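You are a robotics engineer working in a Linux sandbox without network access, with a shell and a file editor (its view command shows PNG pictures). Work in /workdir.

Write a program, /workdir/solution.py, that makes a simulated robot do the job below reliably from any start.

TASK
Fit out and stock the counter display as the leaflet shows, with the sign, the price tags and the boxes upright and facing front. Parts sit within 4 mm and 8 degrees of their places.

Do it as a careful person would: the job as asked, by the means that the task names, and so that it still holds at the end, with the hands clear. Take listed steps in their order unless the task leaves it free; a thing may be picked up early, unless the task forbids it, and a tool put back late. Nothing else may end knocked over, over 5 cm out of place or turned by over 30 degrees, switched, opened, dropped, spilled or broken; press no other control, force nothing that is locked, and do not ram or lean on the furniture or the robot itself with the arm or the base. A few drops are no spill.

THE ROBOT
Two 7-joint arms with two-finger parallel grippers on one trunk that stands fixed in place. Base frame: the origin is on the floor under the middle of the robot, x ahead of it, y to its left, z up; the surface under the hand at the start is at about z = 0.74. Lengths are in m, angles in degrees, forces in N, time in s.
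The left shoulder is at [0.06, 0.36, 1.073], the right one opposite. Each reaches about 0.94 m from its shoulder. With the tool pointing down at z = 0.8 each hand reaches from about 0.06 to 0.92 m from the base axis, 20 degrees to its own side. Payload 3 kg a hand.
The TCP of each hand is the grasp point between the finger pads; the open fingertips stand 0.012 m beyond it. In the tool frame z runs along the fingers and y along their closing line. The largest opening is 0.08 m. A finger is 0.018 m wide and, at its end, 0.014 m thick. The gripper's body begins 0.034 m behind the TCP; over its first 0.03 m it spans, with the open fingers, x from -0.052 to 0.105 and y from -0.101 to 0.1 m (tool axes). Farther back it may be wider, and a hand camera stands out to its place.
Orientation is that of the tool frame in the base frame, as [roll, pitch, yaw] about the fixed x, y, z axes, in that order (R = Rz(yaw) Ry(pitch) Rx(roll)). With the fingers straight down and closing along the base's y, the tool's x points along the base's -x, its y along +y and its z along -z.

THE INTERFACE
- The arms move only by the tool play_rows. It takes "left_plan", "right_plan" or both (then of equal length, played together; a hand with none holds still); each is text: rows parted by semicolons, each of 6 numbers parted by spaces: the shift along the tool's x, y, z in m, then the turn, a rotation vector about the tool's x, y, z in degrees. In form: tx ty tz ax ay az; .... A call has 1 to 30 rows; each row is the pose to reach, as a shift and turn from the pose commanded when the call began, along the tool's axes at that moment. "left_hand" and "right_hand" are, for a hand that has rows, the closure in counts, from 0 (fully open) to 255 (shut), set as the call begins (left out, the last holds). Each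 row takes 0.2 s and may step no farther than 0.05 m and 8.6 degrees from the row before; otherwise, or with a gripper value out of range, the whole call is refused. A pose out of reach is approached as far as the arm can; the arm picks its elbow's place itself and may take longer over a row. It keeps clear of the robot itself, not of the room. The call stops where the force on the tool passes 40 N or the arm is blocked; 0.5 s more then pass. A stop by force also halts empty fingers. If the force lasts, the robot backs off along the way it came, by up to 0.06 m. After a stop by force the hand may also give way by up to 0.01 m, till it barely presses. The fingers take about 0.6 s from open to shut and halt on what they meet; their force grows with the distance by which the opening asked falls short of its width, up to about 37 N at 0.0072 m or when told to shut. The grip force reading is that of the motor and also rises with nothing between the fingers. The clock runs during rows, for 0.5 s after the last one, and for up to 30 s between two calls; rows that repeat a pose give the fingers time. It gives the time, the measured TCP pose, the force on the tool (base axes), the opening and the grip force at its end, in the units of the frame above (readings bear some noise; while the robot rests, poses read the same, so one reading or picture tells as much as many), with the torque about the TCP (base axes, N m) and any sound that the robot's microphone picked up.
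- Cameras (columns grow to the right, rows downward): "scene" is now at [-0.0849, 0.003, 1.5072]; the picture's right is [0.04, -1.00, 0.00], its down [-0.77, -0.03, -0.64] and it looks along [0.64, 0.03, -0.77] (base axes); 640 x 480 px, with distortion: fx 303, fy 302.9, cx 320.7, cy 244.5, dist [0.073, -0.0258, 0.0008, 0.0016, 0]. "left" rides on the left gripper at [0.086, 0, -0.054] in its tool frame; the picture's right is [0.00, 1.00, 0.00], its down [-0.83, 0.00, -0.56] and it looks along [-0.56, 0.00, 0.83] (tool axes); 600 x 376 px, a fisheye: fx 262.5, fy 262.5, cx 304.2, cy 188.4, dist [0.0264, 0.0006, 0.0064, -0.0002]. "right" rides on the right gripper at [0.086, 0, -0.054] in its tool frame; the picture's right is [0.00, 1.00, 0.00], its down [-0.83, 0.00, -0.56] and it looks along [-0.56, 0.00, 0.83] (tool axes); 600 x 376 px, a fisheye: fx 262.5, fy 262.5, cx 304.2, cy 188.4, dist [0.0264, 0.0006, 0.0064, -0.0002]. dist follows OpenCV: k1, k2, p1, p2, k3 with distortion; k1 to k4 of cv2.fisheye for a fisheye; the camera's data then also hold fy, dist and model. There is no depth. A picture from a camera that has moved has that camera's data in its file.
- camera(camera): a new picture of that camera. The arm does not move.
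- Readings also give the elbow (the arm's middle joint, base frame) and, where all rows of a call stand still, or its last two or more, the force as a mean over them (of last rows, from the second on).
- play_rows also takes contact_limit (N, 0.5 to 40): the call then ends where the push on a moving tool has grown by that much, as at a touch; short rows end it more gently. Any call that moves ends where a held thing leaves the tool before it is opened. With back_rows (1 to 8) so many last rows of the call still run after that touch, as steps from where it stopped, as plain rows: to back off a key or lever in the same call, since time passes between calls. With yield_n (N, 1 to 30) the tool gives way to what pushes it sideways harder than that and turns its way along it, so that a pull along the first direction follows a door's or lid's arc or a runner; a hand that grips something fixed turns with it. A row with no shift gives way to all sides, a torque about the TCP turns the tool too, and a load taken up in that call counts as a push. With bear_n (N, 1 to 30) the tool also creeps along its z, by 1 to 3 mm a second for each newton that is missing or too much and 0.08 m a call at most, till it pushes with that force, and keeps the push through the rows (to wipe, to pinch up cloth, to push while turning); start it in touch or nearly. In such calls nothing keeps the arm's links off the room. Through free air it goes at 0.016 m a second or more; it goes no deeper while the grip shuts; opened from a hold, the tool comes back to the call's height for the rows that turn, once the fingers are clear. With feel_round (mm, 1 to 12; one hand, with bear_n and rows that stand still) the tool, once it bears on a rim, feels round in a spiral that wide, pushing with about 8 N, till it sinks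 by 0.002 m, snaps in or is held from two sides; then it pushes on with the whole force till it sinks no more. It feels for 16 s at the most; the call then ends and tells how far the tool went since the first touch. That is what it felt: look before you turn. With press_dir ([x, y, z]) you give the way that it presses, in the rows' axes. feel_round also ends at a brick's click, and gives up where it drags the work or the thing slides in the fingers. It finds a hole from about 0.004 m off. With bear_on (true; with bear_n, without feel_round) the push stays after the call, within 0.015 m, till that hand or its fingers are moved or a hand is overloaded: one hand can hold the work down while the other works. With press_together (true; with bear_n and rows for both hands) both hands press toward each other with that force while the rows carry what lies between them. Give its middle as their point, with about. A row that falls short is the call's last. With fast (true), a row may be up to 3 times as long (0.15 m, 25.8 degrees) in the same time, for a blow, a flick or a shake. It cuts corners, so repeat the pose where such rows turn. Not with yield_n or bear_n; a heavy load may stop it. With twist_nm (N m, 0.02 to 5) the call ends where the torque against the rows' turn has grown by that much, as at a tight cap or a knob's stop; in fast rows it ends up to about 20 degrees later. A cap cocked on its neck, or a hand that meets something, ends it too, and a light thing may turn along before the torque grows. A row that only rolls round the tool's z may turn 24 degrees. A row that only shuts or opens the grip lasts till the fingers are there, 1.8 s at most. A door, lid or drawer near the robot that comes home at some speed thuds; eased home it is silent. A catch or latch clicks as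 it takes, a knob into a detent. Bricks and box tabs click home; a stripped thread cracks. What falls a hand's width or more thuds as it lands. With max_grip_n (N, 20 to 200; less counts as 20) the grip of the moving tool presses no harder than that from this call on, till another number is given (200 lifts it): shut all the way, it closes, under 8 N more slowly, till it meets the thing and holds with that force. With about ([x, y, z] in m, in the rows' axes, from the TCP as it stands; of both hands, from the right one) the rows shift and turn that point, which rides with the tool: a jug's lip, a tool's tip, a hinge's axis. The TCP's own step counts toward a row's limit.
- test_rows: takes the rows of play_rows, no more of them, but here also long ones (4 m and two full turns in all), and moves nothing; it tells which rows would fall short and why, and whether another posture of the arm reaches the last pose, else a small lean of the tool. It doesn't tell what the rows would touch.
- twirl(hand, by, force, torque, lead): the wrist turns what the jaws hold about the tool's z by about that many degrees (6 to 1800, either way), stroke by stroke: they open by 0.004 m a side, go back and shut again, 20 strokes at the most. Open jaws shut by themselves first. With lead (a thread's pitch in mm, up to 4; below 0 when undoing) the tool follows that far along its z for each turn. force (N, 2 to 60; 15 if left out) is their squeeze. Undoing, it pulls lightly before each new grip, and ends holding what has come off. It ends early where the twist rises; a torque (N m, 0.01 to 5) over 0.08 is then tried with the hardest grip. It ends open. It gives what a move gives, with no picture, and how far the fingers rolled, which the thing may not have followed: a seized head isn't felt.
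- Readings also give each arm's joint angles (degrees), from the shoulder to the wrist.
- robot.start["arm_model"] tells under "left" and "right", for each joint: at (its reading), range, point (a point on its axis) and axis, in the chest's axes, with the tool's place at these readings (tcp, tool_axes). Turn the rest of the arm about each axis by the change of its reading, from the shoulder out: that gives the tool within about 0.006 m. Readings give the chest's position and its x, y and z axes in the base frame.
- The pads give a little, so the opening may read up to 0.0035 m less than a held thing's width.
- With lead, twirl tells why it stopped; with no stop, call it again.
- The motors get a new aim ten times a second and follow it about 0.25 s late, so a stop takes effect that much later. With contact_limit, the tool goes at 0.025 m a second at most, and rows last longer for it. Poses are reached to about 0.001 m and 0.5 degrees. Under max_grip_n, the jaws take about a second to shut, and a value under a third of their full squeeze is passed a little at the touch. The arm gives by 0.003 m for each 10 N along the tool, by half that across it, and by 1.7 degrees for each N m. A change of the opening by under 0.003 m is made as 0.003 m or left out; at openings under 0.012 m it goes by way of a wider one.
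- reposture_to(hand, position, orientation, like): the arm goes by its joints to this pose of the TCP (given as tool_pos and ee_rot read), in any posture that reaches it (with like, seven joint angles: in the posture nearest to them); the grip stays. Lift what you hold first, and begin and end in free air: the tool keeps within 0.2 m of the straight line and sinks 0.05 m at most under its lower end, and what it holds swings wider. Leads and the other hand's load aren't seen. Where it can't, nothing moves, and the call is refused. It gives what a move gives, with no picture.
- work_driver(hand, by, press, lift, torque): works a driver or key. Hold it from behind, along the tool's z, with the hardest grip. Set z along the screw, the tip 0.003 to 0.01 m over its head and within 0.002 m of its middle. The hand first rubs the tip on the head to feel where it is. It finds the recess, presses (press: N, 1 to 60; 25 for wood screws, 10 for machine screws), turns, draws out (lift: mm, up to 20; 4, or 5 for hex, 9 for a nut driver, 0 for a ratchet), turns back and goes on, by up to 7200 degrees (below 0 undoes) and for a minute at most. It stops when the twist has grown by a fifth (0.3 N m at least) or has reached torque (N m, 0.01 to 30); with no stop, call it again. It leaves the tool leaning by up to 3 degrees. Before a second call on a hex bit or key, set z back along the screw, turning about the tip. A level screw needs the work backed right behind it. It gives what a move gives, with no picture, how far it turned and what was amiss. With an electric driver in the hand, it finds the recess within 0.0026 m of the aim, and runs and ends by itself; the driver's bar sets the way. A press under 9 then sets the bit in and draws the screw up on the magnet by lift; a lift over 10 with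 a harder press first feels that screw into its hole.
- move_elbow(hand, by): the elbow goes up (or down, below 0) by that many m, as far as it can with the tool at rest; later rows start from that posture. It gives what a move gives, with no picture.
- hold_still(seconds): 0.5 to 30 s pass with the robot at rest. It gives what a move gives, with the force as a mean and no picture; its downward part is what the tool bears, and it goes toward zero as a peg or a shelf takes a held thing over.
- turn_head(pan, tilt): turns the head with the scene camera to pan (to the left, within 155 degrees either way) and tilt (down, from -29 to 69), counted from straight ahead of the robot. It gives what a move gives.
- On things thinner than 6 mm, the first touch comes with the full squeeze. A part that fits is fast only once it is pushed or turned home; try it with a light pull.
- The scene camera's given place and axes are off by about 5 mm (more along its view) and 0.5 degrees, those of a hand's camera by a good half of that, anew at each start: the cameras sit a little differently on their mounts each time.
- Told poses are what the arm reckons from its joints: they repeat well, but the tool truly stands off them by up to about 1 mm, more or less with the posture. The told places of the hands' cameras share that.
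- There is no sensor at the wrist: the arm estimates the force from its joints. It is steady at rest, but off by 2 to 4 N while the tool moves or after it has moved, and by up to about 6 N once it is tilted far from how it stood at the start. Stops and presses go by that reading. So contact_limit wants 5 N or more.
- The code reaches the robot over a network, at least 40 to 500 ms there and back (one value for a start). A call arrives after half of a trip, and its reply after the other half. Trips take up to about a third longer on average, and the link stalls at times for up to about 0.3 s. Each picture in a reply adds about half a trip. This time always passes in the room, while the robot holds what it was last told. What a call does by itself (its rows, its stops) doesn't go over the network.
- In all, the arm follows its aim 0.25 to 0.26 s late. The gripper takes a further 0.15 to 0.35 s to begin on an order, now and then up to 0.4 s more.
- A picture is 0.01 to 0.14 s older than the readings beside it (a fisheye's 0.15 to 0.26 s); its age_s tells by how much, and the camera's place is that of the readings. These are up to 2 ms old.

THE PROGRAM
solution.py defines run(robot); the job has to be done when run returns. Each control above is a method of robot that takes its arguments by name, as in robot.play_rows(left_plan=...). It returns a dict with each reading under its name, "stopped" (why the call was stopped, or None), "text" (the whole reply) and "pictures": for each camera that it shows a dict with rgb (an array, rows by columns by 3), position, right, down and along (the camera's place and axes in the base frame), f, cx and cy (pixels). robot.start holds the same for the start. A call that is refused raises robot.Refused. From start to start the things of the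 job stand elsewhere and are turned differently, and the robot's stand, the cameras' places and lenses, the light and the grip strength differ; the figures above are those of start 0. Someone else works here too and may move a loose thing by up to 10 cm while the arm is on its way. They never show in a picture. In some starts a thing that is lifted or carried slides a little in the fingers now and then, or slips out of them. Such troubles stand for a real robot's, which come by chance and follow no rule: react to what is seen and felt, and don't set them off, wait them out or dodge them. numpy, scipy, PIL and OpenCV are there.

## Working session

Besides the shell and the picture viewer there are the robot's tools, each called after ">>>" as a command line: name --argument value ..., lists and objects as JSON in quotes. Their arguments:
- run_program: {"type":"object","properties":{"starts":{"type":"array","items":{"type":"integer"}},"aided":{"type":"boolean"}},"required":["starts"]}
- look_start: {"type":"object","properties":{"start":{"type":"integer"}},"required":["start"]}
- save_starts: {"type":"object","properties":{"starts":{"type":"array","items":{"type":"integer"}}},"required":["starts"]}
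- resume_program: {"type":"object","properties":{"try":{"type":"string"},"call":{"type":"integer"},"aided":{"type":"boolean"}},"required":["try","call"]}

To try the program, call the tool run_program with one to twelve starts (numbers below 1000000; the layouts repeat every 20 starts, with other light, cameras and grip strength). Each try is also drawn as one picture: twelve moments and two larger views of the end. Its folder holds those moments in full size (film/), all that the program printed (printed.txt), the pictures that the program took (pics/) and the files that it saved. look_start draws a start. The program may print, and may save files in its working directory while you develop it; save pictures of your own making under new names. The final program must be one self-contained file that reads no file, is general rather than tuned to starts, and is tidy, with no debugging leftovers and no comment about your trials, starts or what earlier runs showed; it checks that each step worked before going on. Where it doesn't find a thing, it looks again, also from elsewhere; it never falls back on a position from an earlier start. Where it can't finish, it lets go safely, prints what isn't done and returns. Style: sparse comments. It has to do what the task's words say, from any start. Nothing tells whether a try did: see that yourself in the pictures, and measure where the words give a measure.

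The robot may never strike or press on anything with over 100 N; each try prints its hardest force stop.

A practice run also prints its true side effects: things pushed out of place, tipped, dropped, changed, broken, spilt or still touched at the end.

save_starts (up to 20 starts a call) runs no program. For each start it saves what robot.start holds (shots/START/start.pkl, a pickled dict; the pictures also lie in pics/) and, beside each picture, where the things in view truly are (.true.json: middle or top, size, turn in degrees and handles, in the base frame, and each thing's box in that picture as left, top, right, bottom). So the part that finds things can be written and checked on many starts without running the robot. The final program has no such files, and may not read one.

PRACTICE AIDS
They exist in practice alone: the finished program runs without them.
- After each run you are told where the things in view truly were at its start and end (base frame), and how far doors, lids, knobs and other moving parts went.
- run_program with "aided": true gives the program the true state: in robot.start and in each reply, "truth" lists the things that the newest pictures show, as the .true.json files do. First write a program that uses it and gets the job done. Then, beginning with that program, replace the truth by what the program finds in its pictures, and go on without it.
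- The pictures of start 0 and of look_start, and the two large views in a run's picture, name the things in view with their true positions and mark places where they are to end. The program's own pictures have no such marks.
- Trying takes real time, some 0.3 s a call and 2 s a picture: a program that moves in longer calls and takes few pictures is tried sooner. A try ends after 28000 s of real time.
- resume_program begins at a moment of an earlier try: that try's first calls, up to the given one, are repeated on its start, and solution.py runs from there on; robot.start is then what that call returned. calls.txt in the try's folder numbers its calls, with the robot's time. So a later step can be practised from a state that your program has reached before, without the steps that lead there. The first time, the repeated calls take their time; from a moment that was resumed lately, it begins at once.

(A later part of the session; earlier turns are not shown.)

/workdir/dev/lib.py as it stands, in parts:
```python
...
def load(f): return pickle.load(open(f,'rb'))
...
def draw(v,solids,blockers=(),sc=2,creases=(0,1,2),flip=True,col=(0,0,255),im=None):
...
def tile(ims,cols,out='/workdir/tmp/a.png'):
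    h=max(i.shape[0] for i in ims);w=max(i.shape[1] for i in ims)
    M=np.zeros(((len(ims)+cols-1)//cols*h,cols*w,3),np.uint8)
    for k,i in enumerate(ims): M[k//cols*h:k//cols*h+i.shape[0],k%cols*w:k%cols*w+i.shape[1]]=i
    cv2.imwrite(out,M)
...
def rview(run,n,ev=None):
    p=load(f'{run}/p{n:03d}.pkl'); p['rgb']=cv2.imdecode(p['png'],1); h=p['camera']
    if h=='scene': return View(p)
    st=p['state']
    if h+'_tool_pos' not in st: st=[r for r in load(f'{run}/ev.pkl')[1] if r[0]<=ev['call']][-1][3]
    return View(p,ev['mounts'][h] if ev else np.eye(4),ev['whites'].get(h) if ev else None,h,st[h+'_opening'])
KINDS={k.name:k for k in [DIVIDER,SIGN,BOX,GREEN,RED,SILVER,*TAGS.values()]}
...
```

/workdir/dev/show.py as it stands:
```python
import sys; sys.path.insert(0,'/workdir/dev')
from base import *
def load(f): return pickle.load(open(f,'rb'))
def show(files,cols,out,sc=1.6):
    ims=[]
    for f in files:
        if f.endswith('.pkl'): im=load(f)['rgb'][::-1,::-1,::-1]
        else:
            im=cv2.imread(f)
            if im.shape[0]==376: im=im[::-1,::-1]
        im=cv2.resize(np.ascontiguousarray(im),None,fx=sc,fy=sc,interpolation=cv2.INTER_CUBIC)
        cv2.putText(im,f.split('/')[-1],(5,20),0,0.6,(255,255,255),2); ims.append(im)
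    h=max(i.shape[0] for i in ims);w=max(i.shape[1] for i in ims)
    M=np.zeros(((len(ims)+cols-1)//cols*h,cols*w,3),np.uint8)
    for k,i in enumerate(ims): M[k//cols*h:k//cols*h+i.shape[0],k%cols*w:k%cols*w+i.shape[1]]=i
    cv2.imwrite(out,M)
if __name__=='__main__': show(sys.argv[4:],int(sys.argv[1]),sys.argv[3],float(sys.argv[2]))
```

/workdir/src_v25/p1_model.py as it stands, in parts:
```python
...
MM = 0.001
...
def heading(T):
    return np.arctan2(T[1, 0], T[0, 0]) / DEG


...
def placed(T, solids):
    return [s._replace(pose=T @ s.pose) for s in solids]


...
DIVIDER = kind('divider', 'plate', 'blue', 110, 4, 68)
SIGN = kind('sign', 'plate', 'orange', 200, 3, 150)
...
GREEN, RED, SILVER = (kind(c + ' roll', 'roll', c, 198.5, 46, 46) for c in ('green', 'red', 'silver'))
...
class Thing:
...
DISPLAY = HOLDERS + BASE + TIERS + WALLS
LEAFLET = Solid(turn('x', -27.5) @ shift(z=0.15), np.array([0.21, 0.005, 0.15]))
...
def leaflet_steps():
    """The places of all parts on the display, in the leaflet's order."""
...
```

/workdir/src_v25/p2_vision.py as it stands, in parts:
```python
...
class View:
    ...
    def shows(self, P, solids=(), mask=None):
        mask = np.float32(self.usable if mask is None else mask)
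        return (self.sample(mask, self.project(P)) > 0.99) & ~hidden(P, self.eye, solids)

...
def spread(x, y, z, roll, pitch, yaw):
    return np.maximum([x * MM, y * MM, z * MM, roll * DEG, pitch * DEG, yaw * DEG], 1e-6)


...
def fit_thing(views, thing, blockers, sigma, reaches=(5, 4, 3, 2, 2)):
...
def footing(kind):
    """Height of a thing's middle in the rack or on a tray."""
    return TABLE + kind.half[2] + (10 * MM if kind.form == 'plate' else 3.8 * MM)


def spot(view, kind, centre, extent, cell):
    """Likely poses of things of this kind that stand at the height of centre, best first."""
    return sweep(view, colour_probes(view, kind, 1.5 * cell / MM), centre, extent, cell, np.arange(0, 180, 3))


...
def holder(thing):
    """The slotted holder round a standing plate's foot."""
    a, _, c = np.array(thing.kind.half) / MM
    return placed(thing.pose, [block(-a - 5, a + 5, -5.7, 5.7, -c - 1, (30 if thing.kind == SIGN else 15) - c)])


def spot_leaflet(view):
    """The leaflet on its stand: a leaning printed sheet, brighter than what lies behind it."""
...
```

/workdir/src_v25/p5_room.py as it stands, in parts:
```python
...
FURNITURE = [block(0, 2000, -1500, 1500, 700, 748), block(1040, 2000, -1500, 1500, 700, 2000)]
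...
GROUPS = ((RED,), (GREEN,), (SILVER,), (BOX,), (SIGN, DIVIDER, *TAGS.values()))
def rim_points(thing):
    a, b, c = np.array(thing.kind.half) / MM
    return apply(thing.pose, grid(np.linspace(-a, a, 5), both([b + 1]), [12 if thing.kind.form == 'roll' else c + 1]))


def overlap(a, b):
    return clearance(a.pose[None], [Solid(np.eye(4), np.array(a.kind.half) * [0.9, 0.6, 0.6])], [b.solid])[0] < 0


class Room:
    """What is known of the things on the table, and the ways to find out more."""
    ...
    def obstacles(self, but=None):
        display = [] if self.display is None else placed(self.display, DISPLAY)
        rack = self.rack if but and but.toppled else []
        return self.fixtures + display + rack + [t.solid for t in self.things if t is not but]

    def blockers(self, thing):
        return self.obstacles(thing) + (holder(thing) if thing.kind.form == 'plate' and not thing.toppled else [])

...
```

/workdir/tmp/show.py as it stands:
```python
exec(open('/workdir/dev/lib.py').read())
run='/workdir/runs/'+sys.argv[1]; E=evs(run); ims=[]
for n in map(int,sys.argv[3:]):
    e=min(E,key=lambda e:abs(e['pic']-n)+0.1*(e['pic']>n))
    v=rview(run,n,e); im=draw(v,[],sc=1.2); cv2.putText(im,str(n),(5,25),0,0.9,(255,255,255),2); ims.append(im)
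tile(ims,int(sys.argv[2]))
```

```bash
cd /workdir && grep FINAL runs/055_*/log.txt; grep -v '#.*reposture\|hold_still' runs/055_start289/log.txt | cut -c1-190 | head -70
```

```text
runs/055_start253/log.txt:FINAL 15 unseen; upper divider [0.3 -0.2 0.7]; lower divider [-0.0 0.1 0.3]
runs/055_start255/log.txt:FINAL 2 unseen; silver roll, front [-1.6 -1.0 0.4]; sign [1.3 -0.3 1.2]
runs/055_start256/log.txt:FINAL 2 unseen; sign [1.7 -1.1 1.2]; red tag [-1.1 -1.4 -0.6]
runs/055_start257/log.txt:FINAL 2 unseen; box, front [-0.6 -2.4 0.5]; silver roll, front [-1.6 -1.5 0.6]
runs/055_start258/log.txt:FINAL 2 unseen; silver roll, front [-1.1 -1.8 0.3]; red roll, front [-0.9 -1.3 0.3]
runs/055_start261/log.txt:FINAL 2 unseen; sign [1.3 0.3 1.1]; silver roll, front [0.5 -1.1 0.3]
runs/055_start262/log.txt:FINAL 2 unseen; silver roll, front [1.4 -1.0 0.3]; silver roll, top [1.5 -0.0 -0.7]
runs/055_start269/log.txt:FINAL 2 unseen; sign [0.1 -2.3 1.2]; box, front [0.5 -2.0 0.3]
runs/055_start289/log.txt:FINAL 16 unseen; upper divider [-0.8 -0.0 0.7]
runs/055_start294/log.txt:FINAL 2 unseen; silver roll, back [-1.9 0.4 0.4]; red roll, front [1.1 -1.2 0.4]
runs/055_start308/log.txt:FINAL 2 unseen; silver roll, top [2.8 -0.3 0.3]; white tag [-1.9 -0.1 -0.7]
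runs/055_start314/log.txt:FINAL 2 unseen; top box, back [2.8 0.7 0.2]; red tag [-2.1 -1.5 -0.7]
  calibrated p7 #23 0.75 [629.4 111.4 739.7] -90.0 ([0.631, 0.111, 0.797], -90.0)
  survey p12 #39 18 red[0.9 -0.3 0.2] y-0 ; red; red[-2.3 87.9 0.2] y4 ; gre; gre; gre; sil[-1.2 0.5 0.2] y-0 ; sil[-0.5 -0.2 0.2] y-0 ; sil; box[0.7 0.2 -0.3] y0; box[0.2 0.2 -0.3] y0; box[
  note p13 #41 scan sign [0.38 0.09 0.78]
  note p14 #49 scan sign [0.38 0.09 0.78]
  note p15 #51 scan sign [0.38 0.09 0.78]
  note p17 #60 scan sign [0.4  0.12 0.82]
  note p18 #62 scan sign [0.37 0.12 0.82]
  note p20 #71 scan sign [0.41 0.12 0.82]
  note p21 #73 scan sign [0.37 0.12 0.82]
  note p23 #82 scan sign [0.4  0.12 0.82]
  note p24 #84 scan sign [0.36 0.12 0.82]
  note p25 #91 scan sign [0.4  0.   0.77]
  note p26 #98 scan sign [0.4  0.25 0.77]
  note p27 #105 scan sign [ 0.4  -0.25  0.77]
  note p28 #110 scan sign [0.4  0.5  0.77]
  note p29 #113 scan sign [ 0.4  -0.5   0.77]
  note p30 #117 scan sign [0.68 0.   0.77]
  note p31 #125 scan sign [0.68 0.25 0.77]
  note p32 #130 scan sign [ 0.68 -0.25  0.77]
  note p33 #133 scan sign [0.68 0.5  0.77]
  note p34 #136 scan sign [ 0.68 -0.5   0.77]
  note p35 #138 scan divider [0.38 0.09 0.78]
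  note p36 #144 scan divider [0.38 0.09 0.78]
  note p37 #148 scan divider [0.38 0.09 0.78]
  note p39 #157 scan divider [0.41 0.3  0.78]
  note p40 #159 scan divider [0.37 0.27 0.78]
  note p42 #168 scan divider [0.41 0.3  0.78]
  note p43 #170 scan divider [0.45 0.33 0.78]
  note p45 #179 scan divider [ 0.41 -0.05  0.78]
  note p46 #186 scan divider [0.41 0.3  0.78]
  note p47 #193 scan divider [0.4  0.   0.77]
  note p48 #200 scan divider [0.4  0.25 0.77]
  note p49 #207 scan divider [ 0.4  -0.25  0.77]
  note p50 #212 scan divider [0.4  0.5  0.77]
  note p51 #215 scan divider [ 0.4  -0.5   0.77]
  note p52 #219 scan divider [0.68 0.   0.77]
  note p53 #227 scan divider [0.68 0.25 0.77]
  note p54 #232 scan divider [ 0.68 -0.25  0.77]
  note p55 #235 scan divider [0.68 0.5  0.77]
  note p56 #238 scan divider [ 0.68 -0.5   0.77]
upper divider: l c1.1 s-1 cam-1 ln0 rl0 rel[0 0] t=572
  pre p57 #242 sup1.00 [0.3 0.8 -0.1 0.0 0.0 -0.1] e1.00 true[-0.5 -0.1 0.1] y-0 t0
  near p58 #248 sup0.77 [-0.1 0.0 -0.0 0.0 0.0 -0.3] e1.00 true[-0.4 -0.2 0.1] y0 t0
  note p58 #250 SETBACK the fingers met something
  pre p59 #254 sup0.86 [0.3 -0.1 0.0 -0.0 -0.2 -0.1] e1.00 true[0.5 -0.2 0.2] y-0 t75
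  pre p60 #256 sup1.00 [-0.5 -0.9 -0.1 -0.0 -0.1 -0.3] e1.00 true[-0.0 0.8 0.2] y0 t0
  pre p61 #263 sup0.99 [0.6 1.1 -0.1 -0.0 -0.1 -1.1] e0.98 true[0.2 -0.9 0.1] y1 t0
  pre p62 #265 sup1.00 [-0.1 1.4 -0.0 -0.0 -0.0 -0.4] e1.00 true[0.2 -0.7 0.1] y0 t0
upper divider: l c1.1 s1 cam+1 ln-0 rl0 rel[0 0] t=634
  pre p63 #267 sup1.00 [0.5 1.1 -0.1 -0.0 0.1 0.3] e1.00 true[-0.5 -0.3 0.3] y-0 t0
  near p64 #273 sup0.99 [-0.1 0.1 -0.0 -0.0 0.0 -0.2] e1.00 true[-0.4 -0.4 0.3] y0 t0
  note p64 #275 SETBACK the fingers met something
  pre p65 #281 sup0.87 [-0.1 -0.2 -0.0 -0.0 -0.1 -0.0] e1.00 true[0.6 -0.0 0.2] y-0 t75
  pre p66 #283 sup1.00 [-0.7 -0.6 -0.1 0.0 -0.0 -0.2] e1.00 true[0.2 0.4 0.4] y0 t0
  pre p67 #285 sup0.10 [-1.0 -0.5 0.0 0.0 0.0 -0.7] e0.20 true[-20.7 -3.9 0.1] y1 t0
  again p68 #293 sup0.26 [-0.3 -3.4 -0.1 -0.0 0.1 0.5] e0.20 true[-21.4 -0.6 0.2] y0 t0
  hunt p71 #313 sup0.99 [0.0 -0.0 0.0 -0.0 0.0 0.0] e0.99 true[-0.4 1.4 -0.1] y-0 t0 th-2 n180
  pre p72 #322 sup0.51 [-0.3 -3.9 -0.1 -0.0 -0.0 0.2] e0.19 true[-21.5 1.3 0.1] y-0 t0
  again p73 #331 sup0.31 [-1.5 -4.0 0.0 -0.0 0.0 0.1] e0.17 true[-9.3 -7.6 0.0] y0 t0
  hunt p76 #349 sup0.36 [-0.0 0.0 0.0 0.0 0.0 -0.0] e0.07 true[2.9 19.6 -7.7] y0 t0 th139 n145
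  note p77 #357 scan white tag [0.37 0.07 0.78]
upper divider: r c1.4 s-17 cam-1 ln2 rl0 rel[0 0] t=869
  pre p78 #359 sup0.09 [-0.5 4.0 0.0 -0.0 -0.0 1.0] e0.06 true[-9.6 -15.5 0.3] y-1 t0
  again p79 #361 sup0.46 [-1.1 8.9 -0.3 -0.0 -0.0 -0.2] e0.21 true[-8.7 -20.6 0.6] y0 t0
  hunt p82 #373 sup0.93 [0.0 0.0 -0.0 0.0 0.0 0.0] e0.88 true[0.2 1.7 0.3] y0 t0 th-1 n283
upper divider: r c1.4 s-20 cam-1 ln1 rl0 rel[0 0] t=912
  pre p83 #381 sup1.00 [0.6 -0.4 -0.1 0.0 -0.1 -0.3] e1.00 true[1.3 1.5 0.1] y1 t0
  near p84 #387 sup1.00 [0.3 0.3 -0.0 0.0 -0.0 0.2] e1.00 true[1.0 1.2 0.2] y0 t0
  gripped p85 #393 op3.4 F[-0.4 -0.2 0.0] true[1.3 1.3 0.1] y-0 t0 d[-0.0 0.0 0.0 0.0 0.0 -0.0]
  watch p86 #396 op3.4 F[-0.7 -0.3 0.3] true[-0.8 -0.4 -0.3] y-0 t0 d[0.2 0.1 -0.0 0.2 -0.0 0.0]
```

```bash
cd /workdir && grep -v '#.*reposture\|hold_still' runs/055_start253/log.txt | cut -c1-190 | awk '/^sign/{f=1} f{print}' | head -24
```

```text
sign: l c1.0 s-22 cam-1 ln0 rl0 rel[0 0] t=217
  pre p25 #114 sup1.00 [0.5 -0.1 -0.2 -0.0 0.1 0.2] e1.00 true[-1.0 -0.1 0.3] y-0 t0
  near p26 #117 sup0.95 [0.1 -0.2 0.0 0.0 -0.0 -0.1] e1.00 true[-1.1 0.1 0.3] y-0 t0
  gripped p27 #120 op2.6 F[0.8 2.1 -0.5] true[-0.9 -0.3 0.2] y-0 t0 d[0.0 -0.0 0.0 -0.0 -0.0 -0.0]
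   #122 STOP stopped in row 8 (left hand): the held thing left the tool; the commanded pose is now the measured one
   #122 ['heard: thud']
  note p27 #122 CARRY <run_path>.Setback: stopped in row 8 (left hand): the held thing left the tool; the commanded pose is now the measured one
  hunt p30 #134 sup0.24 [0.0 0.0 -0.0 -0.0 0.0 -0.0] e0.04  th-31 n73
  note p31 #139 scan sign [ 0.47 -0.    0.82]
  note p32 #144 scan sign [ 0.47 -0.    0.82]
  note p33 #149 scan sign [ 0.47 -0.    0.82]
  note p35 #156 scan sign [0.57 0.4  0.82]
  note p36 #158 scan sign [0.51 0.37 0.82]
  note p38 #163 scan sign [0.39 0.14 0.82]
  note p39 #165 scan sign [0.53 0.33 0.82]
  note p41 #172 scan sign [0.37 0.12 0.82]
  note p42 #174 scan sign [0.52 0.32 0.82]
  note p43 #181 scan sign [0.4  0.   0.77]
  note p44 #188 scan sign [0.4  0.25 0.77]
  note p45 #195 scan sign [ 0.4  -0.25  0.77]
  note p46 #200 scan sign [0.4  0.5  0.77]
  note p47 #203 scan sign [ 0.4  -0.5   0.77]
  note p48 #207 scan sign [0.68 0.   0.77]
  note p49 #213 scan sign [0.68 0.25 0.77]
```

```bash
cd /workdir && python3 tmp/show.py 055_start289 3 1 12 13 17 57 58 60 61 63
```

```text
(no output)
```

View /workdir/tmp/a.png

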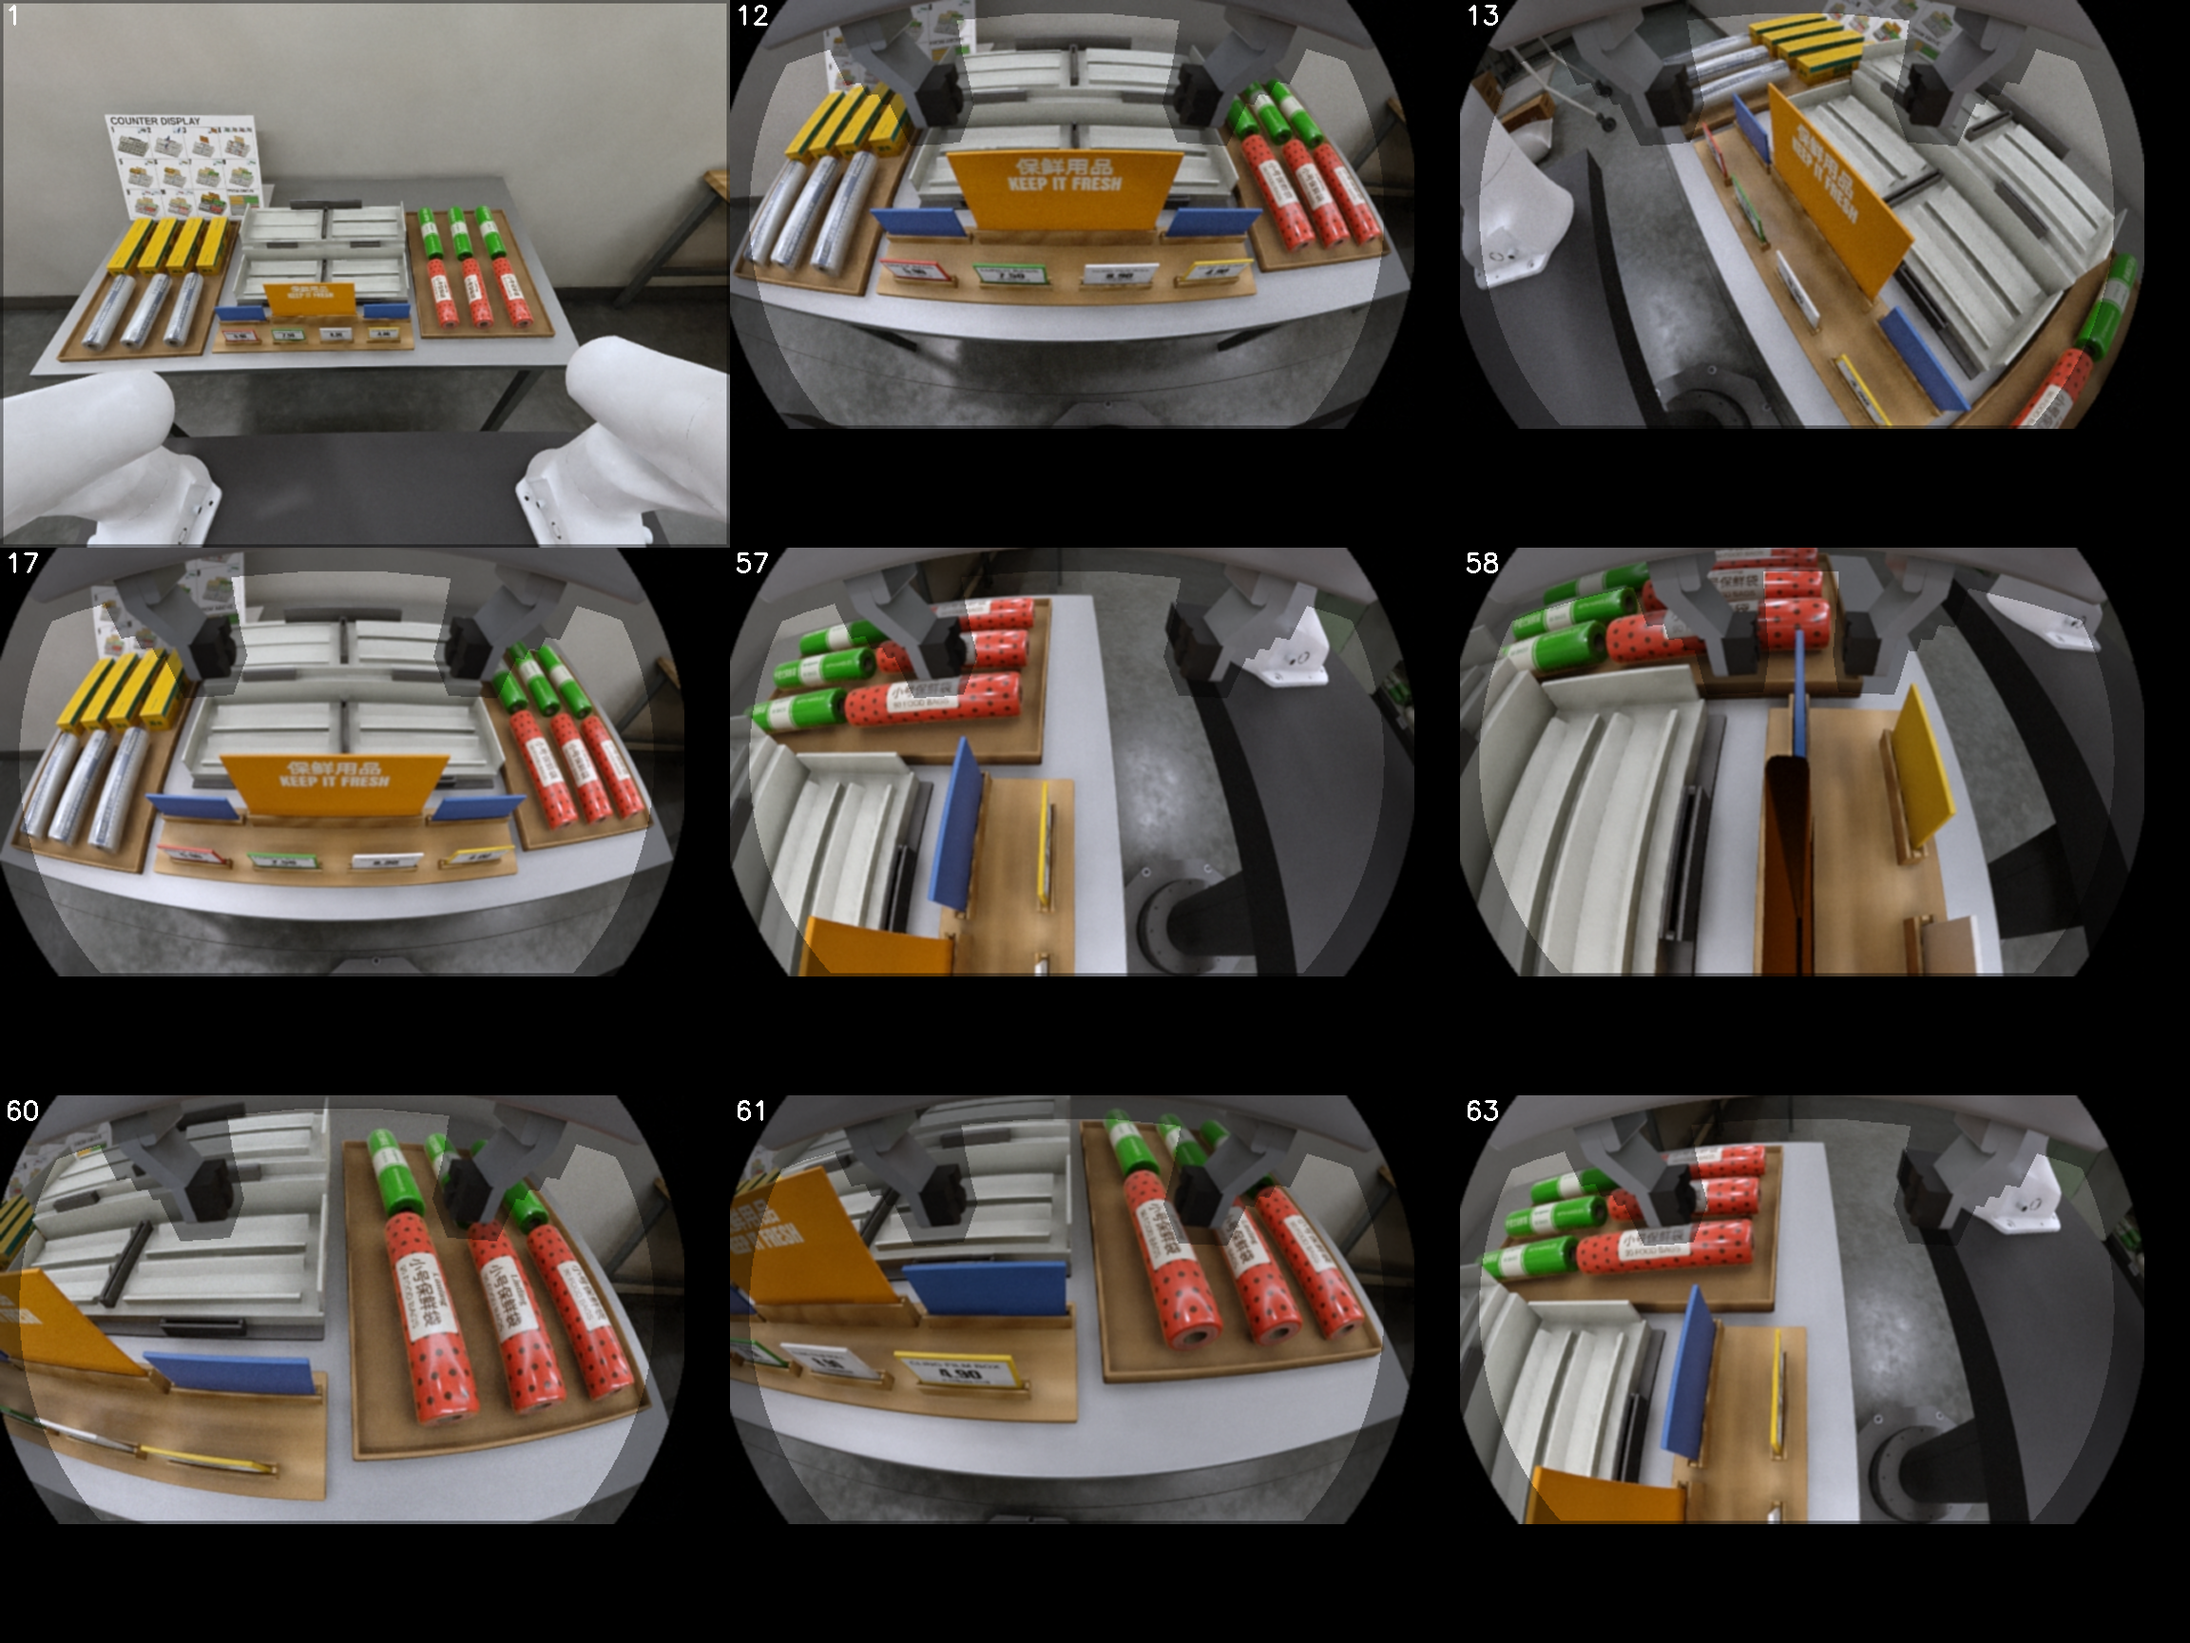

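```bash
cd /workdir && cat > tmp/t74.py <<'EOF'
exec(open('/workdir/dev/lib.py').read())
run='/workdir/runs/055_start289'; E,R=load(run+'/ev.pkl')
e=[x for x in E if x['what']=='survey'][0]
for k,p in e['things']: print(k,p[:3,3].round(3),round(heading(p)))
sc=rview(run,1); print('leaflet',[(round(s,2),p[:3,3].round(3),round(heading(p))) for s,p in spot_leaflet(sc)])
for n in (12,17):
    v=rview(run,n,e); obs=placed(e['display'],DISPLAY)+list(FURNITURE)+[Thing(KINDS[k],p).solid for k,p in e['things']]
    for _,pose in spot_leaflet(sc)[:1]: obs+=placed(pose,[LEAFLET._replace(half=LEAFLET.half+0.015)])
    for kind in (SIGN,DIVIDER):
        for score,pose in spot(v,kind,(0.39,0.12,footing(kind)),0.28,2*MM):
            t=Thing(kind,pose); f=fit_thing([v],t,obs+holder(t),spread(10,10,0.3,0,0,5))
            print(n,kind.name,round(score,2),pose[:3,3].round(3),round(heading(pose)),'sup %.2f n %d'%(f.support,f.count),'sight %.2f'%v.shows(rim_points(t),obs).mean())
EOF
python3 tmp/t74.py
```

```text
red roll [ 0.5  -0.2   0.77] 2
red roll [ 0.5  -0.37  0.77] 2
red roll [ 0.5  -0.29  0.77] -2
green roll [ 0.72 -0.2   0.77] 3
green roll [ 0.72 -0.37  0.77] 1
green roll [ 0.72 -0.28  0.77] -1
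silver roll [0.46 0.45 0.77] 3
silver roll [0.46 0.63 0.77] 2
silver roll [0.44 0.29 0.77] -90
box [0.69 0.58 0.77] 2
box [0.69 0.51 0.77] 0
box [0.68 0.66 0.77] 0
box [0.69 0.43 0.77] 2
divider [ 0.42 -0.05  0.78] -90
yellow tag [ 0.37 -0.04  0.78] -90
green tag [0.37 0.18 0.78] -90
white tag [0.37 0.07 0.78] -90
red tag [0.37 0.29 0.78] -90
leaflet [(np.float32(0.91), array([0.8 , 0.52, 0.74]), -90), (np.float32(0.76), array([0.83, 0.53, 0.74]), -90), (np.float32(0.5), array([0.75, 0.52, 0.74]), -99), (np.float32(0.47), array([0.89, 0.49, 0.74]), -54), (np.float32(0.46), array([0.92, 0.53, 0.74]), -72), (np.float32(0.45), array([0.94, 0.74, 0.74]), -126), (np.float32(0.43), array([0.96, 0.62, 0.74]), -90), (np.float32(0.4), array([0.87, 0.56, 0.74]), -129)]
12 sign 0.78 [0.42 0.12 0.82] 90 sup 1.00 n 131 sight 1.00
12 sign 0.5 [0.39 0.12 0.82] 108 sup 0.39 n 58 sight 1.00
12 sign 0.42 [0.46 0.12 0.82] 63 sup 0.34 n 43 sight 1.00
12 sign 0.39 [0.47 0.05 0.82] 0 sup 0.15 n 21 sight 1.00
12 sign 0.36 [0.46 0.2  0.82] 9 sup 0.10 n 14 sight 1.00
12 sign 0.33 [0.36 0.1  0.82] 156 sup 0.12 n 16 sight 1.00
12 sign 0.32 [0.48 0.09 0.82] 30 sup 0.27 n 35 sight 1.00
12 sign 0.32 [0.46 0.24 0.82] 84 sup 0.34 n 35 sight 0.70
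12 divider 0.94 [ 0.43 -0.05  0.78] 87 sup 0.89 n 47 sight 1.00
12 divider 0.94 [0.42 0.3  0.78] 90 sup 1.00 n 39 sight 1.00
12 divider 0.31 [ 0.39 -0.03  0.78] 27 sup 0.27 n 13 sight 1.00
12 divider 0.29 [0.46 0.31 0.78] 153 sup 0.43 n 18 sight 1.00
12 divider 0.29 [ 0.46 -0.07  0.78] 12 sup 0.28 n 12 sight 1.00
12 divider 0.29 [0.39 0.01 0.78] 153 sup 0.22 n 13 sight 1.00
12 divider 0.28 [0.39 0.27 0.78] 168 sup 0.27 n 12 sight 1.00
12 divider 0.27 [0.46 0.36 0.78] 27 sup 0.44 n 18 sight 1.00
17 sign 0.76 [0.42 0.12 0.82] 90 sup 1.00 n 128 sight 1.00
17 sign 0.39 [0.39 0.12 0.82] 72 sup 0.28 n 51 sight 1.00
17 sign 0.33 [0.47 0.25 0.82] 54 sup 0.17 n 22 sight 1.00
17 sign 0.33 [0.46 0.12 0.82] 60 sup 0.31 n 38 sight 1.00
17 sign 0.31 [0.46 0.   0.82] 126 sup 0.15 n 20 sight 1.00
17 sign 0.3 [0.47 0.05 0.82] 162 sup 0.03 n 4 sight 1.00
17 sign 0.29 [0.49 0.08 0.82] 24 sup 0.27 n 35 sight 1.00
17 sign 0.26 [0.37 0.18 0.82] 36 sup 0.36 n 40 sight 1.00
17 divider 0.9 [ 0.43 -0.05  0.78] 90 sup 1.00 n 35 sight 1.00
17 divider 0.9 [0.42 0.3  0.78] 90 sup 1.00 n 38 sight 1.00
17 divider 0.24 [ 0.39 -0.08  0.78] 12 sup 0.43 n 23 sight 1.00
17 divider 0.23 [ 0.39 -0.03  0.78] 36 sup 0.42 n 20 sight 1.00
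17 divider 0.22 [0.46 0.31 0.78] 141 sup 0.42 n 17 sight 1.00
17 divider 0.22 [0.46 0.35 0.78] 27 sup 0.23 n 11 sight 1.00
17 divider 0.22 [0.39 0.27 0.78] 168 sup 0.19 n 8 sight 1.00
17 divider 0.21 [ 0.46 -0.1   0.78] 159 sup 0.32 n 12 sight 1.00
```

```bash
cd /workdir && cat > tmp/t75.py <<'EOF'
exec(open('/workdir/dev/lib.py').read())
run='/workdir/runs/055_start289'; E,R=load(run+'/ev.pkl')
e=[x for x in E if x['what']=='survey'][0]
sc=rview(run,1)
for kind in (SILVER,): print([(round(float(s),2),p[:2,3].round(3).tolist(),round(heading(p))) for s,p in spot(sc,kind,(0.55,0,footing(kind)),0.8,4*MM)])
ims=[]
for n in (10,):
    v=rview(run,n,e); obs=placed(e['display'],DISPLAY)+list(FURNITURE)+[Thing(KINDS[k],p).solid for k,p in e['things'] if k!='silver roll']
    for kind in (SILVER,):
        S=[]
        for score,pose in spot(v,kind,(0.46,0.54,footing(kind)),0.28,2*MM):
            t=Thing(kind,pose); f=fit_thing([v],t,obs,spread(10,10,0.3,0,0,5)); S.append(Thing(kind,f.pose).solid)
            print(n,kind.name,round(score,2),pose[:3,3].round(3),round(heading(pose)),'sup %.2f n %d e %.2f'%(f.support,f.count,f.ends),'sight %.2f'%v.shows(rim_points(t),obs).mean(), f.pose[:3,3].round(4),heading(f.pose))
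        ims.append(draw(v,S[:4]))
tile(ims,1)
EOF
python3 tmp/t75.py
```

```text
[(0.89, [0.442, 0.448], 3), (0.81, [0.438, 0.536], 0), (0.72, [0.438, 0.62], 3), (0.46, [0.466, 0.5], 144), (0.46, [0.486, -0.06], 141), (0.46, [0.418, 0.484], 48), (0.46, [0.482, 0.304], 39), (0.44, [0.73, -0.276], 90)]
10 silver roll 0.73 [0.46 0.54 0.77] 0 sup 0.96 n 122 e 1.00 sight 1.00 [0.46 0.54 0.77] -0.9223679234719265
10 silver roll 0.72 [0.46 0.45 0.77] 3 sup 1.00 n 124 e 1.00 sight 1.00 [0.46 0.45 0.77] 3.0855228369108603
10 silver roll 0.72 [0.46 0.63 0.77] 3 sup 0.99 n 124 e 0.96 sight 1.00 [0.46 0.63 0.77] 2.2065111583094845
10 silver roll 0.48 [0.44 0.3  0.77] 90 sup 0.31 n 34 e 0.24 sight 1.00 [0.44 0.29 0.77] 86.81702298566125
10 silver roll 0.4 [0.52 0.37 0.77] 0 sup 0.46 n 47 e 0.28 sight 1.00 [0.52 0.37 0.77] 1.6389701590633892
10 silver roll 0.34 [0.45 0.49 0.77] 45 sup 0.12 n 15 e 0.26 sight 1.00 [0.45 0.5  0.77] 44.057122764218484
10 silver roll 0.34 [0.39 0.48 0.77] 93 sup 0.25 n 31 e 0.38 sight 1.00 [0.39 0.48 0.77] 91.20563655163684
10 silver roll 0.33 [0.45 0.58 0.77] 45 sup 0.13 n 16 e 0.11 sight 1.00 [0.45 0.58 0.77] 44.496266999594084
```

View /workdir/tmp/a.png

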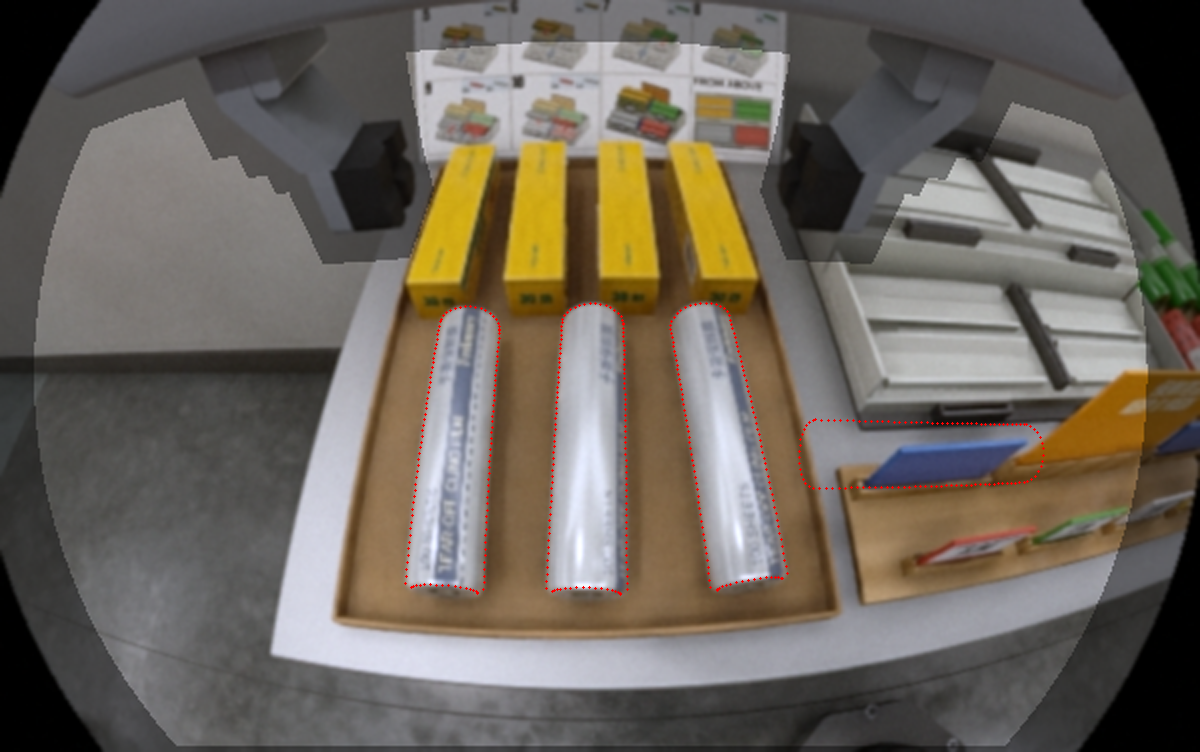

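```bash
cd /workdir && cat > tmp/t76.py <<'EOF'
exec(open('/workdir/dev/lib.py').read())
run='/workdir/runs/055_start289'; E,R=load(run+'/ev.pkl')
e=[x for x in E if x['what']=='survey'][0]
for k,p in E[0]['things']: print(k,p[:3,3].round(3).tolist(),round(heading(p)))
v=rview(run,10,e); kind=SILVER
room=Room(None,[p.kind for p in leaflet_steps()]); room.display=e['display']; room.things=[Thing(KINDS[k],p) for k,p in E[0]['things'] if k!='silver roll']
c=np.median([p[:3,3] for k,p in E[0]['things'] if k=='silver roll'],0)
for score,pose in spot(v,kind,(*c[:2],footing(kind)),0.28,2*MM):
    t=Thing(kind,pose); f=fit_thing([v],t,room.blockers(t),spread(10,10,0.3,0,0,5))
    print(round(score,2),pose[:3,3].round(3).tolist(),round(heading(pose)),'sup %.2f n %d e %.2f'%(f.support,f.count,f.ends),'sight %.2f'%v.shows(rim_points(t),room.obstacles()).mean(),[k.kind.name for k in room.things if overlap(Thing(kind,f.pose),k)])
EOF
python3 tmp/t76.py
```

```text
sign [0.402, 0.12, 0.825] 93
divider [0.41, 0.296, 0.784] 96
divider [0.418, -0.048, 0.784] 84
box [0.658, 0.428, 0.766] 3
box [0.65, 0.5, 0.766] 0
box [0.65, 0.652, 0.766] 0
box [0.65, 0.576, 0.766] 3
silver roll [0.442, 0.448, 0.767] 3
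silver roll [0.438, 0.536, 0.767] 0
silver roll [0.438, 0.62, 0.767] 3
red roll [0.494, -0.372, 0.767] 3
red roll [0.494, -0.196, 0.767] 3
red roll [0.494, -0.284, 0.767] 0
green roll [0.714, -0.364, 0.767] 3
green roll [0.71, -0.188, 0.767] 3
green roll [0.714, -0.28, 0.767] 0
0.73 [0.462, 0.538, 0.767] 0 sup 0.99 n 110 e 1.00 sight 0.80 ['box']
0.72 [0.464, 0.45, 0.767] 3 sup 1.00 n 113 e 1.00 sight 0.80 []
0.72 [0.46, 0.626, 0.767] 3 sup 0.99 n 117 e 0.96 sight 0.90 []
0.48 [0.442, 0.296, 0.767] 90 sup 0.60 n 53 e 0.23 sight 0.80 []
0.4 [0.516, 0.366, 0.767] 0 sup 0.41 n 38 e 0.28 sight 1.00 []
0.34 [0.448, 0.494, 0.767] 45 sup 0.12 n 15 e 0.26 sight 1.00 []
0.34 [0.386, 0.482, 0.767] 93 sup 0.25 n 31 e 0.38 sight 1.00 []
0.33 [0.446, 0.58, 0.767] 45 sup 0.13 n 16 e 0.11 sight 1.00 []
```

```bash
cd /workdir && cat > tmp/t77.py <<'EOF'
import sys; part=int(sys.argv[1])
exec(open('/workdir/dev/lib.py').read())
out=[]
for run in sorted(glob.glob('/workdir/runs/05[0-5]_*'))[part::2]:
    try: E,R=load(run+'/ev.pkl'); e=[x for x in E if x['what']=='survey'][0]
    except Exception: continue
    g=[x for x in E if x['what']=='grasp'][0]; true=[Thing(KINDS[k],p) for k,p in g['things']]
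    room=Room(None,[p.kind for p in leaflet_steps()]); room.display=e['display']; room.things=[Thing(KINDS[k],p) for k,p in E[0]['things']]
    n=e['pic']-4
    for kinds in GROUPS:
        rough=[t for t in room.things if t.kind in kinds]
        centre=np.median([t.pose[:3,3] for t in rough],0)-np.array([0.03,0,0.02])*(SIGN in kinds)
        v=rview(run,n,e); n+=1; room.things=[t for t in room.things if t not in rough]
        for kind in kinds:
            for score,pose in spot(v,kind,(*centre[:2],footing(kind)),0.28,2*MM):
                t=Thing(kind,pose); f=fit_thing([v],t,room.blockers(t),spread(10,10,0.3,0,0,5))
                d=min([norm((k.pose-f.pose)[:2,3]) for k in true if k.kind==kind and abs(k.pose[:3,0]@f.pose[:3,0])>0.99],default=1)
                out.append((run[-12:],kind.name,float(score),f.support,f.count,f.ends,v.shows(rim_points(t),room.obstacles()).mean(),d/MM,[k.kind.name for k in room.things if overlap(Thing(kind,f.pose),k)]))
            room.things+=[t for t in true if t.kind==kind]
pickle.dump(out,open('/workdir/tmp/det%d.pkl'%part,'wb'))
EOF
(python3 tmp/t77.py 0 & python3 tmp/t77.py 1; wait); cat > tmp/t78.py <<'EOF'
import pickle,numpy as np
D=pickle.load(open('/workdir/tmp/det0.pkl','rb'))+pickle.load(open('/workdir/tmp/det1.pkl','rb'))
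for k in sorted({d[1] for d in D}):
    T=[d for d in D if d[1]==k and d[7]<8]; F=[d for d in D if d[1]==k and d[7]>=8]
    ok=lambda d: d[6]>0.45 and d[3]>max(0.55,0.22/d[2]) and d[4]>15
    print(k,len(T),'score',np.percentile([d[2] for d in T],[0,2,50]).round(2),'sup',np.percentile([d[3] for d in T],[0,2,50]).round(2),'ends',np.percentile([d[5] for d in T],[0,2,50]).round(2),'rejected',sum(not ok(d) for d in T),'vetoed',sum(bool(d[8]) for d in T))
    for d in F:
        if ok(d): print('     false',d[0],'sc %.2f sup %.2f n %d e %.2f sight %.2f d %.0f'%d[2:8],d[8])
EOF
python3 tmp/t78.py
```

```text
box 240 score [0.59 0.75 0.91] sup [0.77 0.84 0.95] ends [0.63 0.69 0.96] rejected 0 vetoed 0
divider 119 score [0.67 0.82 0.93] sup [0.73 0.85 1.  ] ends [0.85 0.93 1.  ] rejected 0 vetoed 0
     false 055_start289 sc 0.94 sup 1.00 n 39 e 1.00 sight 1.00 d 350 ['silver roll']
green roll 180 score [0.86 0.87 0.94] sup [0.84 0.87 0.97] ends [0.93 0.96 1.  ] rejected 0 vetoed 0
green tag 60 score [0.28 0.3  0.42] sup [0.72 0.79 0.95] ends [0.56 0.65 0.92] rejected 1 vetoed 0
red roll 180 score [0.85 0.88 0.95] sup [0.82 0.86 0.92] ends [0.7  0.85 0.93] rejected 0 vetoed 0
red tag 60 score [0.27 0.29 0.34] sup [0.63 0.9  0.97] ends [0.33 0.83 0.96] rejected 0 vetoed 0
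     false 055_start289 sc 0.41 sup 0.57 n 20 e 0.74 sight 1.00 d 1000 ['red roll']
     false 055_start308 sc 0.40 sup 0.56 n 18 e 0.43 sight 1.00 d 1000 []
sign 59 score [0.71 0.71 0.78] sup [0.86 0.89 1.  ] ends [0.95 0.96 1.  ] rejected 0 vetoed 0
     false 050_start224 sc 0.39 sup 0.64 n 71 e 0.43 sight 0.90 d 47 []
     false 055_start289 sc 0.78 sup 1.00 n 131 e 1.00 sight 1.00 d 1000 ['silver roll']
silver roll 180 score [0.48 0.66 0.76] sup [0.6  0.94 0.99] ends [0.23 0.89 1.  ] rejected 0 vetoed 1
     false 050_start224 sc 0.32 sup 0.69 n 76 e 0.36 sight 1.00 d 102 []
     false 050_start234 sc 0.45 sup 0.57 n 55 e 0.32 sight 0.90 d 1000 ['divider']
     false 051_start235 sc 0.32 sup 0.72 n 73 e 0.30 sight 1.00 d 106 []
     false 051_start237 sc 0.37 sup 0.64 n 56 e 0.18 sight 1.00 d 1000 []
     false 052_start114 sc 0.35 sup 0.63 n 72 e 0.04 sight 1.00 d 95 []
     false 052_start153 sc 0.38 sup 0.59 n 48 e 0.46 sight 0.70 d 103 []
     false 054_start250 sc 0.34 sup 0.74 n 82 e 0.06 sight 0.90 d 1000 []
     false 054_start250 sc 0.32 sup 0.70 n 64 e 0.36 sight 0.90 d 133 []
     false 055_start255 sc 0.33 sup 0.78 n 75 e 0.22 sight 1.00 d 113 []
     false 050_start229 sc 0.42 sup 0.60 n 57 e 0.39 sight 0.90 d 1000 ['divider']
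     false 051_start254 sc 0.33 sup 0.77 n 80 e 0.21 sight 1.00 d 109 []
     false 052_start194 sc 0.46 sup 0.57 n 63 e 0.30 sight 1.00 d 1000 ['divider']
     false 052_start244 sc 0.34 sup 0.73 n 65 e 0.31 sight 0.80 d 102 []
     false 052_start246 sc 0.42 sup 0.55 n 46 e 0.30 sight 0.70 d 1000 []
     false 054_start249 sc 0.47 sup 0.71 n 76 e 0.42 sight 0.90 d 1000 []
     false 054_start251 sc 0.46 sup 0.57 n 60 e 0.38 sight 1.00 d 1000 ['divider']
     false 054_start251 sc 0.41 sup 0.60 n 56 e 0.11 sight 0.90 d 110 []
     false 054_start274 sc 0.49 sup 0.59 n 64 e 0.45 sight 1.00 d 1000 ['divider']
     false 054_start274 sc 0.33 sup 0.78 n 80 e 0.07 sight 0.90 d 1000 []
     false 055_start289 sc 0.73 sup 0.99 n 110 e 1.00 sight 0.80 d 88 ['box']
white tag 60 score [0.62 0.64 0.69] sup [0.97 0.97 1.  ] ends [0.92 0.95 1.  ] rejected 0 vetoed 0
     false 050_start228 sc 0.41 sup 0.59 n 34 e 0.76 sight 1.00 d 108 []
     false 050_start234 sc 0.40 sup 0.60 n 35 e 0.76 sight 1.00 d 109 []
     false 051_start240 sc 0.36 sup 0.66 n 37 e 0.91 sight 1.00 d 109 ['green tag']
     false 051_start248 sc 0.38 sup 0.66 n 38 e 0.88 sight 1.00 d 109 ['green tag']
     false 054_start268 sc 0.38 sup 0.63 n 38 e 0.84 sight 1.00 d 109 ['green tag']
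     false 050_start229 sc 0.38 sup 0.59 n 33 e 0.91 sight 1.00 d 104 []
     false 051_start233 sc 0.40 sup 0.59 n 34 e 0.80 sight 1.00 d 108 []
     false 051_start238 sc 0.38 sup 0.62 n 36 e 0.84 sight 1.00 d 109 []
     false 054_start274 sc 0.41 sup 0.57 n 34 e 0.76 sight 1.00 d 109 []
     false 055_start289 sc 0.40 sup 0.59 n 34 e 0.76 sight 1.00 d 108 []
yellow tag 60 score [0.3  0.3  0.39] sup [0.82 0.92 0.97] ends [0.86 0.87 0.96] rejected 0 vetoed 0
```

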